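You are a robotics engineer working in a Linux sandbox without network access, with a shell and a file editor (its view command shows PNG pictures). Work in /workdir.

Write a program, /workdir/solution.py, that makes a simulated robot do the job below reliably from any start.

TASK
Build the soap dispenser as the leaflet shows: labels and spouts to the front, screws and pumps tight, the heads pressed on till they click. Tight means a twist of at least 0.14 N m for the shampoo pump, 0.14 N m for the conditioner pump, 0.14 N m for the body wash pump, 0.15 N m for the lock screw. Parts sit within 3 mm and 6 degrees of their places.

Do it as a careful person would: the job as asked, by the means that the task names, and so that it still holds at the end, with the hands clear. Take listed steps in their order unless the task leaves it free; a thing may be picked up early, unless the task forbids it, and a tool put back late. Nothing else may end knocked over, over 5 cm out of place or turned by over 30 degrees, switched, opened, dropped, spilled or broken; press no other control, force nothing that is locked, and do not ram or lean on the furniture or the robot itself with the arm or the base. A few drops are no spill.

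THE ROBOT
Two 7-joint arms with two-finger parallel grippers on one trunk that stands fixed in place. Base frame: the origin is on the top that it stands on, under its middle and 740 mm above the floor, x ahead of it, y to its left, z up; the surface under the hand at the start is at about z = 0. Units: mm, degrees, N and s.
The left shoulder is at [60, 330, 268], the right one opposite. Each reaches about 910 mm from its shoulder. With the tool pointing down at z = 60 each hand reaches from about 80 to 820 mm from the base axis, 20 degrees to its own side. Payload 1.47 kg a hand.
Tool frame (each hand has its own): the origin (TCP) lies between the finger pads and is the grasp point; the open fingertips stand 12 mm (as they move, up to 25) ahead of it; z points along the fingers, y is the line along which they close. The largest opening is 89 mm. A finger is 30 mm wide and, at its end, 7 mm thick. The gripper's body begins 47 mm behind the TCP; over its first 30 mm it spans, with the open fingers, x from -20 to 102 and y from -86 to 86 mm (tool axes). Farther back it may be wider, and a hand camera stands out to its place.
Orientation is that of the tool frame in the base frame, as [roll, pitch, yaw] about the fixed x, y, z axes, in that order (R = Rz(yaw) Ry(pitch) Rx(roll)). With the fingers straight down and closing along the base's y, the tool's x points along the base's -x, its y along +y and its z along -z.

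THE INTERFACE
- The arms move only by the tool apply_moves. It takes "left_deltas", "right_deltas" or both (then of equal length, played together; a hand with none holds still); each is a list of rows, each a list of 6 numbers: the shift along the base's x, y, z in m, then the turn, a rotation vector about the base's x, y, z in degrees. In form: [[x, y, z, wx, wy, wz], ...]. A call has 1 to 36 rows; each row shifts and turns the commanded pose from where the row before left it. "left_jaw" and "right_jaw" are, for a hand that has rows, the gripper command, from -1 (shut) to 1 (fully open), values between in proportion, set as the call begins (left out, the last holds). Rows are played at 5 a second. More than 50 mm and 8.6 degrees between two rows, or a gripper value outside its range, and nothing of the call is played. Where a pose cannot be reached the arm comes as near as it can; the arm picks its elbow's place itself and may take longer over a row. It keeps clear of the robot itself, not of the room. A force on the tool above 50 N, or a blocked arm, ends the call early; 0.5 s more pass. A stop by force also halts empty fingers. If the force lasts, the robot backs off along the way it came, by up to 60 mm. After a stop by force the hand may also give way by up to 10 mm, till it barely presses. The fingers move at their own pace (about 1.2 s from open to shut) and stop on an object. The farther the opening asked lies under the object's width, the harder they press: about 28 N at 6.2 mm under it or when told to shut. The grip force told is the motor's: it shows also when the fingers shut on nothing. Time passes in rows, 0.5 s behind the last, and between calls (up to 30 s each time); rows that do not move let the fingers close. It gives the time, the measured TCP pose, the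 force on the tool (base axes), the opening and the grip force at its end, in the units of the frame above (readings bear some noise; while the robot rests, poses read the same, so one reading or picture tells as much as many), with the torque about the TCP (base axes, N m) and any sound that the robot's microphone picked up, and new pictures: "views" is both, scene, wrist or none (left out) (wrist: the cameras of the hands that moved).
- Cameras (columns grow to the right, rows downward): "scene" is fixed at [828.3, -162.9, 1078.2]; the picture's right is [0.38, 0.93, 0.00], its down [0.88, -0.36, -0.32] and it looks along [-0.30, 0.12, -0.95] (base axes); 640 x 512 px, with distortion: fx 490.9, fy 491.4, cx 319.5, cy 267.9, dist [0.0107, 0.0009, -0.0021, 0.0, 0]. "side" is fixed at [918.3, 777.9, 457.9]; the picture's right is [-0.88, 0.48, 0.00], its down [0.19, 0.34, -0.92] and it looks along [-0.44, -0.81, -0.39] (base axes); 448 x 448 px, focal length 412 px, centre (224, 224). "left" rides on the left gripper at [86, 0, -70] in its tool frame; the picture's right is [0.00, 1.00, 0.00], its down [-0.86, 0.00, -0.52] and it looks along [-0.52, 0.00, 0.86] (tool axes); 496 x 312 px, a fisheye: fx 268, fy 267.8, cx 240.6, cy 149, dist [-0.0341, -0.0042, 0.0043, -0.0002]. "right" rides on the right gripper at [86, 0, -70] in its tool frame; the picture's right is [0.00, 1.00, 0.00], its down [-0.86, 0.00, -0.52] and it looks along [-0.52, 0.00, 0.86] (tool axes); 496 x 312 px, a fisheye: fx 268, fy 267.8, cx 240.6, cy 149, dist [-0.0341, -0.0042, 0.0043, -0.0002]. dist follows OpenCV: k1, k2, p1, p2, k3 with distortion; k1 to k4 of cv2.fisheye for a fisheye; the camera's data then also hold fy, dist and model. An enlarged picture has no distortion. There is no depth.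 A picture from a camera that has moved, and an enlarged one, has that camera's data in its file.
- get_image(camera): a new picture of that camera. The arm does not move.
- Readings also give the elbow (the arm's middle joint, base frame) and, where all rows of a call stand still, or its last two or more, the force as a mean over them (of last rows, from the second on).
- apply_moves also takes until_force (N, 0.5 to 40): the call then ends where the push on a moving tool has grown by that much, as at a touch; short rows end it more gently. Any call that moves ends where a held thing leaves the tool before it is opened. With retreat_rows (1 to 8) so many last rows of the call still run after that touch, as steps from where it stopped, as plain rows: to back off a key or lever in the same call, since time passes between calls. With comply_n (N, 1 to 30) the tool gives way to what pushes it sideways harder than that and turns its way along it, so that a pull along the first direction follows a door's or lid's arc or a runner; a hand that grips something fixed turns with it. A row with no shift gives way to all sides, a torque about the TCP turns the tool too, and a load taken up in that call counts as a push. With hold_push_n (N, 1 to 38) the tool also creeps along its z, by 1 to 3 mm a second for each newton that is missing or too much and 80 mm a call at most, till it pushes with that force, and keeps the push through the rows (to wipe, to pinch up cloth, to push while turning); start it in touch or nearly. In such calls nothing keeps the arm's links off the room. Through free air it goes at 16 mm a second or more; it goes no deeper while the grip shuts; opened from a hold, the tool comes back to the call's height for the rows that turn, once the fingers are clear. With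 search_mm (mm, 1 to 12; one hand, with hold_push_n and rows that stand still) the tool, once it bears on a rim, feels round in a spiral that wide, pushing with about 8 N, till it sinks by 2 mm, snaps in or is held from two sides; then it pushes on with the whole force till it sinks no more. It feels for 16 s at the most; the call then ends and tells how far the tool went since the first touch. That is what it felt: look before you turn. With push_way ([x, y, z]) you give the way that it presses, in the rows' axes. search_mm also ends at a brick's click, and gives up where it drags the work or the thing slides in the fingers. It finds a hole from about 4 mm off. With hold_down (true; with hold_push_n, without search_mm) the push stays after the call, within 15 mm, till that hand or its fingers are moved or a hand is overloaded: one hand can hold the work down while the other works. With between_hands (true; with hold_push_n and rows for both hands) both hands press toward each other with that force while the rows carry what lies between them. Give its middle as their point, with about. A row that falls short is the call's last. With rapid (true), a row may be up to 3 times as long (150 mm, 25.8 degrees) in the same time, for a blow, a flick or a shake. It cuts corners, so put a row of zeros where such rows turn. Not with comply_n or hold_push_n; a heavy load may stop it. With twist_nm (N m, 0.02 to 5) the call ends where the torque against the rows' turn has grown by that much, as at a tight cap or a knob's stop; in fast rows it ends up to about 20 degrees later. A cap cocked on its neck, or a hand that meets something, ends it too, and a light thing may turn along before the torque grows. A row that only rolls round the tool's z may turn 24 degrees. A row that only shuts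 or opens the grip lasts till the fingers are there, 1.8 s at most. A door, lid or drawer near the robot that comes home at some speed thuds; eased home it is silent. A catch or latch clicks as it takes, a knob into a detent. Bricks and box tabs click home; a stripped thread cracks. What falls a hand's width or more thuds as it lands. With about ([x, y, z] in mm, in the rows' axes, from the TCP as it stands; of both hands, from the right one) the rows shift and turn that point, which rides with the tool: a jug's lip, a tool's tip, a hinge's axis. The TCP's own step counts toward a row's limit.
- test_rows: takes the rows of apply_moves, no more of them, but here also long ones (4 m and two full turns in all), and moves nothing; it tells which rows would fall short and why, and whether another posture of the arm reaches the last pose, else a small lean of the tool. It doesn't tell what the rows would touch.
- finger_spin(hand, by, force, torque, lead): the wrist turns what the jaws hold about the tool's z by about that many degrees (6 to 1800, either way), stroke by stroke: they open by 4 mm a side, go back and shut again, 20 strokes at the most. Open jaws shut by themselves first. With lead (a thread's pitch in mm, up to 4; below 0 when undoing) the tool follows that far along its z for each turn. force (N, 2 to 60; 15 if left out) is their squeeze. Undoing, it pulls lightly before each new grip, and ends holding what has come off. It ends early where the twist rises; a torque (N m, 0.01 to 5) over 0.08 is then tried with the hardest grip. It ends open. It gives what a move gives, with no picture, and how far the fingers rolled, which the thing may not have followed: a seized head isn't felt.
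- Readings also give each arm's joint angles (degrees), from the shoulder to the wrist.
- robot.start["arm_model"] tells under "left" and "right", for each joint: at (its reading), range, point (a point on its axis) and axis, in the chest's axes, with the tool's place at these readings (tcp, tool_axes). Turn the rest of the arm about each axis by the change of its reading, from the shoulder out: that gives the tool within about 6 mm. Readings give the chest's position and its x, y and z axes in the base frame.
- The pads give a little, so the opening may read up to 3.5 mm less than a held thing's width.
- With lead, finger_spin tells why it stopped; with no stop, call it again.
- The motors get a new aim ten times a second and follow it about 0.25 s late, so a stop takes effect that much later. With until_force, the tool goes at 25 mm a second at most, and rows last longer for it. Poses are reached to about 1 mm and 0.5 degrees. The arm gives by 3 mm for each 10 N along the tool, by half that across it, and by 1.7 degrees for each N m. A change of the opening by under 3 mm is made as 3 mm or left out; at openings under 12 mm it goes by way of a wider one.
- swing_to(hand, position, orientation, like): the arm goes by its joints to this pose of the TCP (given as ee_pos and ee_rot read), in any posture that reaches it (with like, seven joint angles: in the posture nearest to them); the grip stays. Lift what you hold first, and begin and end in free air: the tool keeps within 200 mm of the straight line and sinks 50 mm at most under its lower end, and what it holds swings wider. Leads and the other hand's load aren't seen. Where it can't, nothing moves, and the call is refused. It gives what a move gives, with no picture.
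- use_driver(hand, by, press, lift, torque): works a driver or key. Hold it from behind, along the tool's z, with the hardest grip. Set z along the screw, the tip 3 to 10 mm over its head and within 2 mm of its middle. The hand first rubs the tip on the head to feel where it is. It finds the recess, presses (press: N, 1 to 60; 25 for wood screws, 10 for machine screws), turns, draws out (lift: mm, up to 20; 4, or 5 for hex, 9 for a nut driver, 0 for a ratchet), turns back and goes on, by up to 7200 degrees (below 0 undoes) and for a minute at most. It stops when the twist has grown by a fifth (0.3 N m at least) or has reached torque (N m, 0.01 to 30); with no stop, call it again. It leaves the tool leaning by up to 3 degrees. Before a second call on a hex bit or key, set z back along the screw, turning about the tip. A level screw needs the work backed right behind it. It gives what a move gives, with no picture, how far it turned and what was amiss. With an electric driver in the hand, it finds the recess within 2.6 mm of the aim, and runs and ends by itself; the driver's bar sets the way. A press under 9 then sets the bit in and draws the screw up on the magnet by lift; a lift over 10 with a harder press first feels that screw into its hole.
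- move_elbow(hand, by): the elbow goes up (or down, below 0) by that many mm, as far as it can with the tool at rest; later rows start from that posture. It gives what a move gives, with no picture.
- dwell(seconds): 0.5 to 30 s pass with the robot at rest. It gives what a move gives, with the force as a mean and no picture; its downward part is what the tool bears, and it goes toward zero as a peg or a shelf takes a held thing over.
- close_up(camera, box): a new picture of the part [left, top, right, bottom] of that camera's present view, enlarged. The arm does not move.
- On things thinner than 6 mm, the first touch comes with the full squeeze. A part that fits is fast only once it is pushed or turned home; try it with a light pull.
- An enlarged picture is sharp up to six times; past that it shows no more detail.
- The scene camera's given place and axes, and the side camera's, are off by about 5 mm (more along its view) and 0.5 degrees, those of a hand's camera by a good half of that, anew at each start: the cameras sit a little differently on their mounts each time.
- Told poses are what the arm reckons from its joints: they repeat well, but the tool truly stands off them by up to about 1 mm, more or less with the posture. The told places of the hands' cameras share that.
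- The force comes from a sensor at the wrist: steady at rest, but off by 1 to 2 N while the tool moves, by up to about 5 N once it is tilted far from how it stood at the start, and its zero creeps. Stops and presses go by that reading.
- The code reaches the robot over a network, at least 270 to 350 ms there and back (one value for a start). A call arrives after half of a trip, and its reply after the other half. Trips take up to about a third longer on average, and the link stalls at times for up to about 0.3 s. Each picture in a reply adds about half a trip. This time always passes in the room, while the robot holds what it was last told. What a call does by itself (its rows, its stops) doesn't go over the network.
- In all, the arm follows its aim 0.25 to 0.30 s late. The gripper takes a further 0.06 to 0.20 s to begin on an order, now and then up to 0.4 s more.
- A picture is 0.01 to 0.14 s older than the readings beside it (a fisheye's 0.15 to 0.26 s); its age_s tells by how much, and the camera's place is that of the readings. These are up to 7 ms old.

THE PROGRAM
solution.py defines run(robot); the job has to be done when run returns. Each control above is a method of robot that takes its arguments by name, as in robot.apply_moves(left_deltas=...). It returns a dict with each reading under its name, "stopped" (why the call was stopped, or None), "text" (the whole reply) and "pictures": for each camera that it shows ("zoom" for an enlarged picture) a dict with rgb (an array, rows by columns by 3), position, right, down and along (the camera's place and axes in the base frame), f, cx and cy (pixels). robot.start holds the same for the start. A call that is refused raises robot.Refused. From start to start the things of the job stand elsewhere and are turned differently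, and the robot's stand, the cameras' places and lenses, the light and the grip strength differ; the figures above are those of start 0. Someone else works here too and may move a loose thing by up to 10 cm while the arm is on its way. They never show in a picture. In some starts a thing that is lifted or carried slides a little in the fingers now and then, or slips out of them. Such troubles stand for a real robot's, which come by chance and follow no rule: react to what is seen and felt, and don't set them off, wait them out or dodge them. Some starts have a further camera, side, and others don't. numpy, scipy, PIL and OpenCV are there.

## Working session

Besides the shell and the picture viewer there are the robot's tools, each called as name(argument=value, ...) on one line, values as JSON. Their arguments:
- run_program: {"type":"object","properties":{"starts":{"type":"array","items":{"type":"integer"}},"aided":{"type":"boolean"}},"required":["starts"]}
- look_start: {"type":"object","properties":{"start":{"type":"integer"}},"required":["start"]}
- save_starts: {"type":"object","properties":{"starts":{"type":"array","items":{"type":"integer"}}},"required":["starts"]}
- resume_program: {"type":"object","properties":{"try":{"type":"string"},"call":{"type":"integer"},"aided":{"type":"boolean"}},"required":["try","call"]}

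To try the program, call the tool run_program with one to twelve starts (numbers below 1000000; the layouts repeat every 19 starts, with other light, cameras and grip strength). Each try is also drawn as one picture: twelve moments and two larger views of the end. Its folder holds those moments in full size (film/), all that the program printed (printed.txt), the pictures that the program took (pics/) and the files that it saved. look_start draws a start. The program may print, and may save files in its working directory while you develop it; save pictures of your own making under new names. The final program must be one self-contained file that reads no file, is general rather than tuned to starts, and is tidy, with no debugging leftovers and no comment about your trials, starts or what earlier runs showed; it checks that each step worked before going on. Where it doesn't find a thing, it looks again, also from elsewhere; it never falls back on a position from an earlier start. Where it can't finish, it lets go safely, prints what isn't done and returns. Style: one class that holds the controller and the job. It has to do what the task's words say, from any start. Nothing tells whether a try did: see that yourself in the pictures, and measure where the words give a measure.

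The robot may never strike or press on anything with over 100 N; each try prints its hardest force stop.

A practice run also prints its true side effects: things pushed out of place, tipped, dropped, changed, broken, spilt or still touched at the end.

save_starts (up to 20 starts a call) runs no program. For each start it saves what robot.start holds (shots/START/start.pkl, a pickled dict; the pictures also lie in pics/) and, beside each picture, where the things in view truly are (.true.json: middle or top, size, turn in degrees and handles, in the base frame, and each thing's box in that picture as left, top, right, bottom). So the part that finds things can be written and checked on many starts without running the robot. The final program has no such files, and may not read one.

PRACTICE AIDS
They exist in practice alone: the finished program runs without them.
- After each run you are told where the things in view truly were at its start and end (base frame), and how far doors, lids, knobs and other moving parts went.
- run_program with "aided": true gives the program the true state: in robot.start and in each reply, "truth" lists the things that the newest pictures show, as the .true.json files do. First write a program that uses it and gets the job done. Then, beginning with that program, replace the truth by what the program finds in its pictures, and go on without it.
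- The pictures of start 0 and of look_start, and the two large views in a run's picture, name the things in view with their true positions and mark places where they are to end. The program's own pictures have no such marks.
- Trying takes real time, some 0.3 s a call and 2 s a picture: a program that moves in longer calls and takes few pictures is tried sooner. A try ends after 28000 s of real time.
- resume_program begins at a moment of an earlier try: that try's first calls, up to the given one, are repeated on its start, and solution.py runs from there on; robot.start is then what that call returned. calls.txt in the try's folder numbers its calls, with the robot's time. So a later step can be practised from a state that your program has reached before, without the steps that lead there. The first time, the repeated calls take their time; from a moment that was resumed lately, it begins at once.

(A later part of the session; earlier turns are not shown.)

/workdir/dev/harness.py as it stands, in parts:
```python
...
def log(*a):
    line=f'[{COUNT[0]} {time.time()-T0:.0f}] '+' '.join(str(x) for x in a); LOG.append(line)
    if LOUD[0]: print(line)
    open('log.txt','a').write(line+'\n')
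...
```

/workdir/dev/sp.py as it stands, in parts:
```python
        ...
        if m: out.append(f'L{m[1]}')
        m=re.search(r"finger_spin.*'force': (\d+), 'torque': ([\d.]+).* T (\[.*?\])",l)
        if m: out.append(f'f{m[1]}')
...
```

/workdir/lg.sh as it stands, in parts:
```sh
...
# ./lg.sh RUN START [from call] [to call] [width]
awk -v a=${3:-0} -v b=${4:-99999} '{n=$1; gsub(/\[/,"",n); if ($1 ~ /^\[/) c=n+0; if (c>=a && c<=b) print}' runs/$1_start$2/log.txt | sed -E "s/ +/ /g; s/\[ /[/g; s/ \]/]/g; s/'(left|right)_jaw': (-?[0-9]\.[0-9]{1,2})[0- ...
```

```bash
cd /workdir && for s in 59 65 66 67 73 75; do echo "== $s"; grep -E "finger_spin|use_driver" runs/014_start$s/log.txt | sed -E "s/^\[[0-9 ]+\] +//; s/ T \[[^]]*\]//; s/ J \[[^]]*\]//; s/F \[[^]]*\]//; s/\{'hand': '[a-z]+', //; s/'//g; s/\{fingers rolled.*//; s/finger_spin/S/; s/\[ *[0-9.]+ +-?[0-9.]+ +/z/; s/ y-?[0-9]+ l[0-9.]+//; s/by: //; s/lead: /l/; s/force: /f/; s/torque: /t/" | awk '{printf "%s | ", substr($0,1,84)}' | cut -c1-800; echo; done; grep -h "gap.* 2[0-9]\.[0-9] " runs/016_start101/log.txt | grep "jaw': -1" | sed -E 's/.*gap/gap/' | cut -c1-16 | tr '\n' ' '
```

```text
== 59
l S 1800, l3.0, f15, t0.24} t1574 z154.3]  gap 48.5 0.1  {hardest press of base, tru | l S 1800, l3.0, f15, t0.24} t1603 z153.7]  gap 49.6 0.3 the twist at the w {hardest  | l S 1800, l3.0, f15, t0.24} t1799 z153.4]  gap 49.6 0.0 the twist at the w {hardest  | l S 1800, l3.0, f15, t0.24} t1936 z153.2]  gap 49.6 0.0 the twist at the w {hardest  | 

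== 65
r S 1800, l3.0, f15, t0.24} t1157 z155.7]  gap 48.9 0.1   | r S 1800, l3.0, f15, t0.24} t1187 z152.4]  gap 48.4 0.1 the twist at the w  | l S 1800, l3.0, f15, t0.24} t1366 z152.7]  gap 49.1 0.1   | l S 1800, l3.0, f15, t0.24} t1396 z151. ]  gap 48.9 0.1 the twist at the w  | l S 1800, l3.0, f15, t0.24} t1579 z157.3]  gap 48.9 0.0   | l S 1800, l3.0, f15, t0.24} t1609 z157.1]  gap 48.9 0.1 the twist at the w  | l S 1800, l3.0, f15, t0.24} t1634 z156.2]  gap 49.7 0.0 the twist at the w  | l S 1800, l3.0, f15, t0.24} t1660 z153.3]  gap 49.7 0.0 the twist at the w  | 

== 66
r S 1800, l1.0, f15, t0.24} t886 z146.9]  gap 15.6 0.0  {stops so far: 1, the hardes | r S 1800, l1.0, f15, t0.24} t963 z148.3]  gap 16.0 0.2  {stops so far: 1, the hardes | r S 1800, l1.0, f15, t0.24} t1045 z147.8]  gap 15.6 0.0  {stops so far: 1, the harde | r S 1800, l1.0, f15, t0.24} t1128 z147.2]  gap 15.6 0.1  {stops so far: 1, the harde | r S 1800, l1.0, f15, t0.24} t1213 z147.5]  gap 15.6 0.1  {stops so far: 1, the harde | r S 1800, l1.0, f15, t0.24} t1296 z147.8]  gap 15.6 0.1  {stops so far: 1, the harde | r S 1800, l1.0, f15, t0.24} t1377 z147.1]  gap 15.6 0.0  {stops so far: 1, the harde | r S 1800, l1.0, f15, t0.24} t1498 z147.4]  gap 15.6 0.1  {stops so far: 1, the harde | r S 1800, l1.0, f15, t0.24} t1579 z147.9]  gap 15.6 0.1  {stops so far: 1, the harde | r S 1800, l1.0, f

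== 67
r S 1800, l1.0, f15, t0.24} t872 z151.9]  gap 15.0 0.2   | r S 1800, l1.0, f15, t0.24} t951 z146.9]  gap 16.4 0.0   | r S 1800, l1.0, f15, t0.24} t1036 z147.8]  gap 16.4 0.0   | r S 1800, l1.0, f15, t0.24} t1096 z148.3]  gap 16.4 0.1 it turns too hard,  | r S 1800, l1.0, f15, t0.24} t1172 z151.9]  gap 15.7 0.0   | r S 1800, l1.0, f15, t0.24} t1248 z148.4]  gap 16.1 0.0   | r S 1800, l1.0, f15, t0.24} t1332 z148.3]  gap 16.4 0.0   | r S 1800, l1.0, f15, t0.24} t1402 z148.2]  gap 15.7 0.1 it turns too hard,  | 

== 73
l S 1800, l1.0, f15, t0.24} t1086 z150.4]  gap 15.1 0.0   | l S 1800, l1.0, f15, t0.24} t1165 z147. ]  gap 15.9 0.0   | l S 1800, l1.0, f15, t0.24} t1251 z147.3]  gap 15.7 0.1   | l S 1800, l1.0, f15, t0.24} t1340 z148. ]  gap 15.7 0.1   | l S 1800, l1.0, f15, t0.24} t1428 z148.3]  gap 15.7 0.0   | l S 1800, l1.0, f15, t0.24} t1513 z147.9]  gap 15.7 0.0   | l S 1800, l1.0, f15, t0.24} t1599 z148.1]  gap 15.7 0.1   | r S 1800, l1.0, f15, t0.24} t1728 z148.4]  gap 15.9 0.1   | r S 1800, l1.0, f15, t0.24} t1816 z148.3]  gap 15.9 0.0   | r S 1800, l1.0, f15, t0.24} t1904 z148.4]  gap 15.9 0.1   | r S 1800, l1.0, f15, t0.24} t1991 z148.4]  gap 15.9 0.1   | r S 1800, l1.0, f15, t0.24} t2077 z148.3]  gap 15.9 0.0   | r S 1800, l1.0, f15, t0.24} t2164 z148.2]  gap 15.9 0.0   | r S 1800, l1.0, f15,

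== 75
r S 1800, l3.0, f15, t0.24} t1424 z153.1]  gap 48.8 0.1   | r S 1800, l3.0, f15, t0.24} t1454 z152.5]  gap 48.5 0.1 the twist at the w  | r S 1800, l3.0, f15, t0.24} t1649 z153.4]  gap 48.8 0.0   | r S 1800, l3.0, f15, t0.24} t1678 z151.7]  gap 48.8 0.0 the twist at the w  | r S 1800, l3.0, f15, t0.24} t1812 z153.1]  gap 49.2 0.0 the twist at the w  | 

gap 2.8 25.0 J [ gap 8.1 27.6 J [ gap 45.9 27.3 J  gap 45.9 27.8 J  gap 45.9 26.9 J  gap 40.0 27.2 J  gap 10.1 27.9 J  gap 10.1 28.1 J  
```

```bash
cd /workdir && cat > dev/sl.sh <<'E'
#!/bin/bash
# screw log: run start from to
awk '/STEP the (first|second) screw/{p=1} /STEP tightening/{p=0} p' runs/$1_start$2/log.txt | grep -E "${3:-STEP|FAILED|PLAN|SHOVE|inspect|TRUE screw|short|slid|seated}" | grep -v "fit[0-9]* inspect" | sed -E 's/^\[([0-9]+) [0-9]+\] +/\1 /; s/ +/ /g; s/TRUE screw/T/; s/\.0,/,/g; s/\.0\]/]/g; s/(first|second) screw/scr/g; s/array//g; s/np.float64//g' | awk '{printf "%s | ", substr($0,1,125)}'; echo
E
chmod +x dev/sl.sh; for s in 97 103; do echo "== $s"; dev/sl.sh 016 $s | cut -c1-2600; done
```

```text
== 97
154 STEP the scr t402 | 163 inspect [605.73 307.35 8.07 81.99 82. ] 0.48 | 167 inspect [589.36 353.3 16. 0. 0. ] 0.74 | 171 inspect [589.34 353.48 16. 0. 0. ] 0.76 | 171 PLAN scr left w9.8 take 0.6 lean 12 wound 88 cost 0.2  | 177 T [([590, 353, 16], 1)] | 178 T [([590, 353, 37], 1)] | 179 T [([575, 53, 169], 1)] | 180 slid scr [-1.81 -0.02 1.48 -0.01 -1.28 -0. ] 0.45356321606947025 0.5557444484557136 | 181 T [([578, 54, 146], 1)] | 182 T [([578, 54, 136], 1)] | 184 T [([578, 55, 136], 2)] | 185 T [([578, 55, 133], 2)] | 185 short scr [0. 0.] 12.3 | 186 T [([576, 55, 135], 2)] | 187 T [([576, 55, 133], 2)] | 187 short scr [-0.9 0. ] 12.6 | 188 T [([578, 54, 135], 1)] | 189 T [([578, 53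, 121], 0)] | 189 short scr [0.9 0. ] 0.9 | 192 seated scr 0.89 [0.93 0.54 1.12 0. 0. 0. ] | 192 STEP the scr t504 | 192 SHOVE (inf, 'left', None) [] | 192 FAILED the scr there is no way to free the scr | 206 inspect [605.62 307.15 8.07 81.75 82. ] 0.47 | 206 SHOVE (inf, 'left', None) [] | 206 FAILED the scr there is no way to free the scr | 220 inspect [605.68 307.34 8.07 81.66 82. ] 0.48 | 220 SHOVE (inf, 'left', None) [] | 220 FAILED the scr there is no way to free the scr | 
== 103
164 STEP the scr t459 | 172 inspect [577.72 350.09 8.07 -82.01 82. ] 0.75 | 176 inspect [595.55 393.72 16. 0. 0. ] 0.69 | 180 inspect [595.43 393.92 16. 0. 0. ] 0.73 | 180 PLAN scr left w9.8 take 0.5 lean 12 wound 84 cost 0.2  | 186 T [([595, 395, 16], 1)] | 187 T [([595, 395, 36], 1)] | 188 T [([558, -21, 168], 1)] | 190 T [([557, -22, 147], 1)] | 191 T [([558, -21, 137], 1)] | 194 T [([558, -21, 127], 1)] | 194 short scr [0. 0.] 5.5 | 195 T [([556, -20, 129], 1)] | 196 T [([556, -20, 127], 1)] | 196 short scr [-0.9 0. ] 5.5 | 197 T [([557, -20, 129], 1)] | 198 T [([558, -22, 121], 0)] | 198 short scr [0.9 0. ] -0.6 | 201 seated scr 0.91 [ 1.46 -0.86 -0.6 0. 0. 0. ] | 201 STEP the scr t556 | 205 inspect [577.75 350.03 8.07 -82.65 82. ] 0.76 | 205 PLAN scr left w24 take 0.1 lean 0 wound 5 cost 27.7 ASIDE [ 551.12 347.85 6.4 -120. 82. ] | 211 T [([577, 350, 8], 82)] | 212 T [([577, 351, 28], 82)] | 213 T [([545, 338, 48], 82)] | 215 T [([546, 338, 17], 82)] | 216 T [([547, 338, 8], 82)] | 222 inspect [ 546.81 337.28 8.07 -121.64 82. ] 0.8 | 222 PLAN scr left w9.8 take 4.4 lean 52 wound 59 cost 1.9  | 229 T [([547, 338, 28], 82)] | 231 T [([388, 101, 167], 0)] | 232 slid scr [ 6.65 0.28 -1.47 0.04 -1.38 0.03] 0.5833553970399974 0.7830869185391569 | 233 T [([393, 96, 148], 1)] | 234 T [([393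, 97, 138], 1)] | 237 T [([393, 97, 133], 1)] | 237 short scr [0. 0.] 4.0 | 238 T [([391, 98, 135], 1)] | 239 T [([391, 98, 133], 1)] | 239 short scr [-0.9 0. ] 3.9 | 240 T [([392, 97, 134], 1)] | 241 T [([393, 96, 133], 1)] | 241 short scr [0.9 0. ] 3.4 | 242 T [([392, 97, 135], 2)] | 243 T [([392, 97, 133], 1)] | 243 short scr [-0.45 0.78] 3.7 | 245 short scr [-0.45 -0.78] 3.7 | 246 T [([393, 98, 135], 2)] | 247 short scr [0.45 0.78] 3.9 | 248 T [([391, 96, 135], 1)] | 249 T [([392, 96, 133], 1)] | 249 short scr [ 0.45 -0.78] 3.5 | 250 T [([390, 98, 135], 2)] | 251 T [([390, 98, 133], 2)] | 251 short scr [-1.8 0. ] 3.7 | 252 T [([391, 98, 135], 2)] | 253 T [([391, 98, 133], 2)] | 253 short scr [-1.35 0.78] 3.6 | 254 T [([390, 97, 135], 1)] | 255 T [([390, 97, 133], 1)] | 255 short scr [-1.35 -0.78] 3.4 | 256 T [([394, 97, 135], 2)] | 257 T [([394, 97, 133], 2)] | 257 short scr [1.35 0.78] 3.8 | 258 T [([393, 95, 135], 2)] | 259 T [([393, 95, 133], 2)] | 259 short scr [ 1.35 -0.78] 3.7 | 260 T [([393, 96, 135], 2)] | 261 short scr [1.8 0. ] 3.5 | 262 T [([391, 99, 135], 2)] | 263 T [([391, 99, 133], 2)] | 263 short scr [-2.25 0.78] 3.3 | 264 T [([389, 98, 135], 2)] | 265 T [([389, 98, 128], 2)] | 265 short scr [-2.25 -0.78] -1.4 | 266 T [([386, 100, 126], 27)] | 267 T [
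```

```bash
cd /workdir && dev/sl.sh 016 103 | cut -c2590-3300; for s in 109 110 113; do echo "== $s"; dev/sl.sh 016 $s | sed -E 's/.*seated scr ([^|]*\| [0-9]+ STEP)/\1/' | sed -E 's/ short scr / s/g; s/ T \[\(/ T/g; s/\)\]//g' | cut -c1-2300; done
```

```text
] | 267 T [([386, 100, 126], 26)] | 268 PLAN scr left w9.8 take 0.0 lean 0 wound -0 cost 0.0  | 274 T [([386, 99, 126], 26)] | 275 T [([385, 100, 146], 26)] | 276 T [([396, 96, 177], 26)] | 277 slid scr [ 4.07 0.36 -4.94 0.12 -9.55 0.02] 0.5000952332010192 0.6290526081600206 | 278 T [([397, 93, 160], 17)] | 279 T [([397, 93, 150], 17)] | 281 T [([399, 92, 150], 16)] | 282 T [([399, 92, 133], 16)] | 282 short scr [0. 0.] -0.7 | 283 T [([391, 98, 125], 82)] | 285 seated scr 0.81 [-2.78 -0.19 -0.23 0. 0. -0. ] | 
== 109
0.89 [-0.28 -0.25 -0.84 0. 0. -0. ] | 189 STEP the scr t526 | 189 SHOVE ((3.9703035265390056), 'left', 28) [([533.68, 313.5 , 35.16, -90.11, 150. ]), ([533.58, 265.5 , 35.16, -90.11, 150. | 192 T[512, 249, 8], 82 | 197 inspect [511.57 248.9 8.07 79.39 82. ] 0.77 | 201 inspect [511.56 248.82 8.07 79.37 82. ] 0.72 | 201 PLAN scr left w24 take 0.0 lean 0 wound -0 cost 29.3 ASIDE [ 317.4 -159.07 2.4 -60. 82. ] | 207 T[511, 248, 8], 82 | 208 T[511, 248, 29], 82 | 209 T[324, -170, 44], 82 | 211 T[324, -170, 12], 82 | 212 T[323, -170, 4], 82 | 221 inspect [ 323.94 -169.73 4.07 -59.37 82. ] 0.78 | 221 PLAN scr right w9.8 take 4.7 lean 52 wound 93 cost 1.9  | 228 T[324, -170, 4], 82 | 229 T[323, -170, 24], 82 | 230 T[324, -170, 24], 82 | 231 T[322, -66, 169], 1 | 233 T[323, -66, 147], 1 | 234 T[324, -66, 137], 1 | 235 T[323, -66, 137], 1 | 237 T[323, -66, 129], 1 | 237 s[0. 0.] 0.4 | 238 T[323, -66, 121], 0 | 240 PLAN scr left w9.8 take 0.0 lean 0 wound -5 cost 0.0  | 248 FAILED the scr the fingers did not close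 on the scr | 263 inspect [544.28 253.7 8.07 50.93 82. ] 0.38 | 267 inspect [541.97 287.73 8.07 -87.89 82. ] 0.33 | 271 inspect [525.97 271.89 8.07 -78.25 82. ] -0.0 | 275 inspect [542.04 277.26 8.07 96.29 82. ] 0.38 | 279 inspect [541.7 260.93 8.07 88.26 82. ] 0.34 | 288 inspect [646.98 299.18 4.07 -0.02 82. ] 0.34 | 292 inspect [547.37 257.13 8.07 51.01 82. ] 0.37 | 296 inspect [544. 271.16 8.07 78.4 82. ] 0.37 | 300 inspect [526.6 271.62 8.07 -98.58 82. ] -0.0 | 304 inspect [542.31 297.82 8.07 89.74 82. ] 0.32 | 312 inspect [541.85 276.61 8.07 90.02 82. ] 0.36 | 316 inspect [538.27 270.35 8.07 -36.12 82. ] 0.21 | 320 inspect [541.88 264.08 8.07 -87.62 82. ] 0.35 | 324 inspect [549.26 358.19 8.07 -72.1 82. ] 0.31 | 328 inspect [ 535.66 311.29 8.07 -109.15 82. ] 0.25 | 328 FAILED the scr a screw is not to be found | 342 inspect [546.44 256.22 8.07 51.8 82. ] 0.38 | 346 inspect [542.35 257.25 8.07 -88.63 82. ] 0.35 | 350 inspect [530.96 257.81 16. 0. 0. ] 0.15 | 354 inspect [541.88 290.06 8.07 90.61 82. ] 0.32 | 358 inspect [541.71 261.6 8.07 -89.08 82. ] 0.32 | 367 inspect [648.4 298.24 4.07 6.49 82. ] 0.32 | 371 inspect [543.81 258.27 8.07 70.42 82. ] 0.36 | 375 inspect [544.2 272.27 8.07 78.03 82. ] 0.36 | 379 inspect [527.6 265.62 8.07 -98.58 82. ] -0.0 | 38
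== 110
0.92 [ 0.71 0.3 -0.12 0. 0. -0. ] | 181 STEP the scr t491 | 185 inspect [647.24 185.73 8.07 176.28 82. ] 0.74 | 185 PLAN scr left w24 take 0.2 lean 0 wound -79 cost 28.3 ASIDE [567.62 32.64 2.4 -60. 82. ] | 192 T[648, 185, 28], 82 | 193 T[573, 21, 44], 82 | 194 T[574, 21, 44], 82 | 195 T[575, 22, 12], 82 | 196 T[575, 22, 4], 82 | 202 inspect [574.79 23.29 4.07 -59.42 82. ] 0.72 | 202 PLAN scr right w9.8 take 4.7 lean 52 wound 88 cost 1.9  | 210 T[575, 22, 24], 82 | 211 T[429, -60, 169], 1 | 213 T[428, -59, 147], 1 | 214 T[428, -60, 137], 1 | 216 T[428, -60, 137], 0 | 217 T[428, -60, 133], 0 | 217 s[0. 0.] 4.5 | 218 T[427, -61, 135], 1 | 219 T[427, -61, 127], 1 | 219 s[-0.9 0. ] -1.9 | 220 T[430, -62, 126], 14 | 221 T[428, -61, 121], 0 | 222 PLAN scr right w9.8 take 0.0 lean 0 wound -11 cost 0.0  | 229 T[598, -181, 121], 0), ([427, -63, 121], 0 | 232 FAILED the scr the scr does not come free | 245 inspect [726.39 257.59 12. 0. 0. ] 0.28 | 249 inspect [727.56 257.07 12. 0. 0. ] 0.28 | 253 inspect [659.01 208.56 16. 0. 0. ] 0.24 | 257 inspect [665.24 206.4 8.07 -81.13 82. ] 0.34 | 261 inspect [656.47 253.15 16. 0. 0. ] 0.19 | 270 inspect [726.12 257.53 12. 0. 0. ] 0.28 | 274 inspect [726.34 265.12 12. 0. 0. ] 0.32 | 278 inspect [659.24 205.68 16. 0. 0. ] 0.17 | 282 inspect [664.34 206.88 8.07 -85.85 82. ] 0.39 | 286 inspect [655.63 250.78 16. 0. 0. ] 0.25 | 294 inspect [663.81 217.19 8.07 -88.24 82. ] 0.39 | 298 inspect [664.87 205.9 8.07 97.38 82. ] 0.25 | 302 inspect [671.1 294.9 8.07 89.53 82. ] 0.29 | 306 inspect [677.8 216.18 8.07 107.98 82. ] 0.33 | 310 inspect [ 648.44 227.19 8.07 -177.3 82. ] 0.28 | 310 FAILED the scr a screw is not to be found | 324 inspect [725.79 257.99 12. 0. 0. ] 0.29 | 328 inspect [726.43 265.86 12. 0. 0. ] 0.32 | 332 inspect [733.37 254.09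 4.07 81.51 82. ] 0.27 | 336 inspect [657.78 206.2 16. 0. 0. ] 0.25 | 340 inspect [665.23 205.04 8.07 -80.95 82. ] 0.32 | 349 inspect [725.98 257.45 12. 0. 0. ] 0.31 | 353 inspect [726.21 264.48 12. 0. 0. ] 0.32 | 357 inspect [650.87 212.78 8.07 -59.55 82. ] 0.3 | 361 inspect [664.32 206.68 8.07 -86.82 82. ] 0.39 | 365 inspect [649.45 245.65 8.07 62.07 82. ] 0.23 | 373 inspect [664.89 200.08 8.07 96.67 82. ] 0.25 | 377 inspect [663.72 223.88 8.07 90.78 82. ] 0.35 | 381 inspect [675.52 209.88 16. 0
== 113
0.92 [ 0.44 -0.41 -0.45 0. 0. -0. ] | 180 STEP the scr t478 | 180 SHOVE ((1.9540320438013947), 'left', 28) [([637.54, 239.16, 34.65, -87.24, 165. ]), ([639.85, 191.22, 34.65, -87.24, 165. | 183 T[658, 170, 8], 82 | 188 inspect [658.61 170.79 8.07 91.34 82. ] 0.72 | 192 inspect [658.6 170.77 8.07 91.13 82. ] 0.72 | 192 PLAN scr left w24 take 0.4 lean 12 wound 16 cost 28.4 ASIDE [576.44 0.37 2.4 90. 82. ] | 199 T[658, 170, 28], 82 | 200 T[577, 13, 43], 82 | 201 slid scr [ 1.22 2.45 -0.23 3.13 0.37 21.35] 0.5814770529076697 0.7458391871416208 | 202 T[577, 13, 14], 81 | 203 T[577, 12, 9], 81 | 203 FAILED the scr the scr met something as it was set down | 205 T[576, 12, 34], 81 | 206 T[341, 548, 308], 82 | 210 T[341, 549, 307], 82 | 211 T[576, 12, 45], 81 | 212 T[576, 12, 46], 81 | 212 slid scr [ 8.62 4.92 -0.73 0.64 -0.03 5.23] 0.711914337581337 0.8083317216113209 | 213 T[581, 12, 23], 81 | 214 T[581, 12, 11], 81 | 215 T[580, 10, 4], 82 | 220 inspect [581.08 10.72 4.07 89.03 82. ] 0.82 | 220 PLAN scr left w9.8 take 3.3 lean 45 wound -61 cost 3.2  | 226 T[581, 10, 4], 82 | 227 T[580, 10, 23], 82 | 229 T[458, -159, 168], 3 | 230 slid scr [21.97 0.34 -9.11 0.03 -8.55 0.08] 0.5847478994504124 0.6913710859774044 | 231 T[446, -168, 158], 9 | 232 T[446, -168, 148], 9 | 233 slid scr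 [11.1 -0.49 9.58 -0.06 -4.75 -0.13] 0.5650030711571439 0.7419714205753729 | 234 T[438, -175, 147], 14 | 235 T[438, -174, 131], 13 | 235 s[0. 0.] -2.4 | 236 T[438, -197, 4], 82 | 238 FAILED the scr the scr is not where it should be | 251 inspect [647.02 231.2 8.07 -89.69 82. ] 0.35 | 255 inspect [658.88 218.18 16. 0. 0. ] 0.35 | 259 inspect [648.22 211.25 8.07 89.84 82. ] 0.35 | 263 inspect [638.68 208.15 16. 0. 0. ] 0.11 | 267 inspect [639.06 256.02 16. 0. 0. ] 0.23 | 276 inspect [646.57 235.61 8.07 96.93 82. ] 0.34 | 280 inspect [651.35 228.01 8.07 68.84 82. ] 0.31 | 284 inspect [637.97 275.3 16. 0. 0. ] 0.36 | 288 inspect [647.83 208.89 8.07 90.49 82. ] 0.34 | 292 inspect [631.6 223.62 8.07 -88.41 82. ] -0.0 | 300 inspect [638.39 208.3 16. 0. 0. ] 0.19 | 304 inspect [632.42 261.96 8.07 -65.67 82. ] 0.15 | 308 inspect [648.41 212.4 8.07 -98.85 82. ] 0.31 | 312 inspect [646.8 227.72 8.07 -89.3 82. ] 0.34 | 316 inspect [637.61 258.54 16. 0. 0. ] 0.22 | 316 FAILED the scr a screw is not to be fo
```

```bash
cd /workdir; wc src/*.py
```

```text
   81   273  2123 src/a_geom.py
  379  2308 18055 src/b_vision.py
  201  1723 11027 src/c_parts.py
  146   997  8023 src/d_search.py
  946  5988 51997 src/e_robot.py
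 1753 11289 91225 total
```

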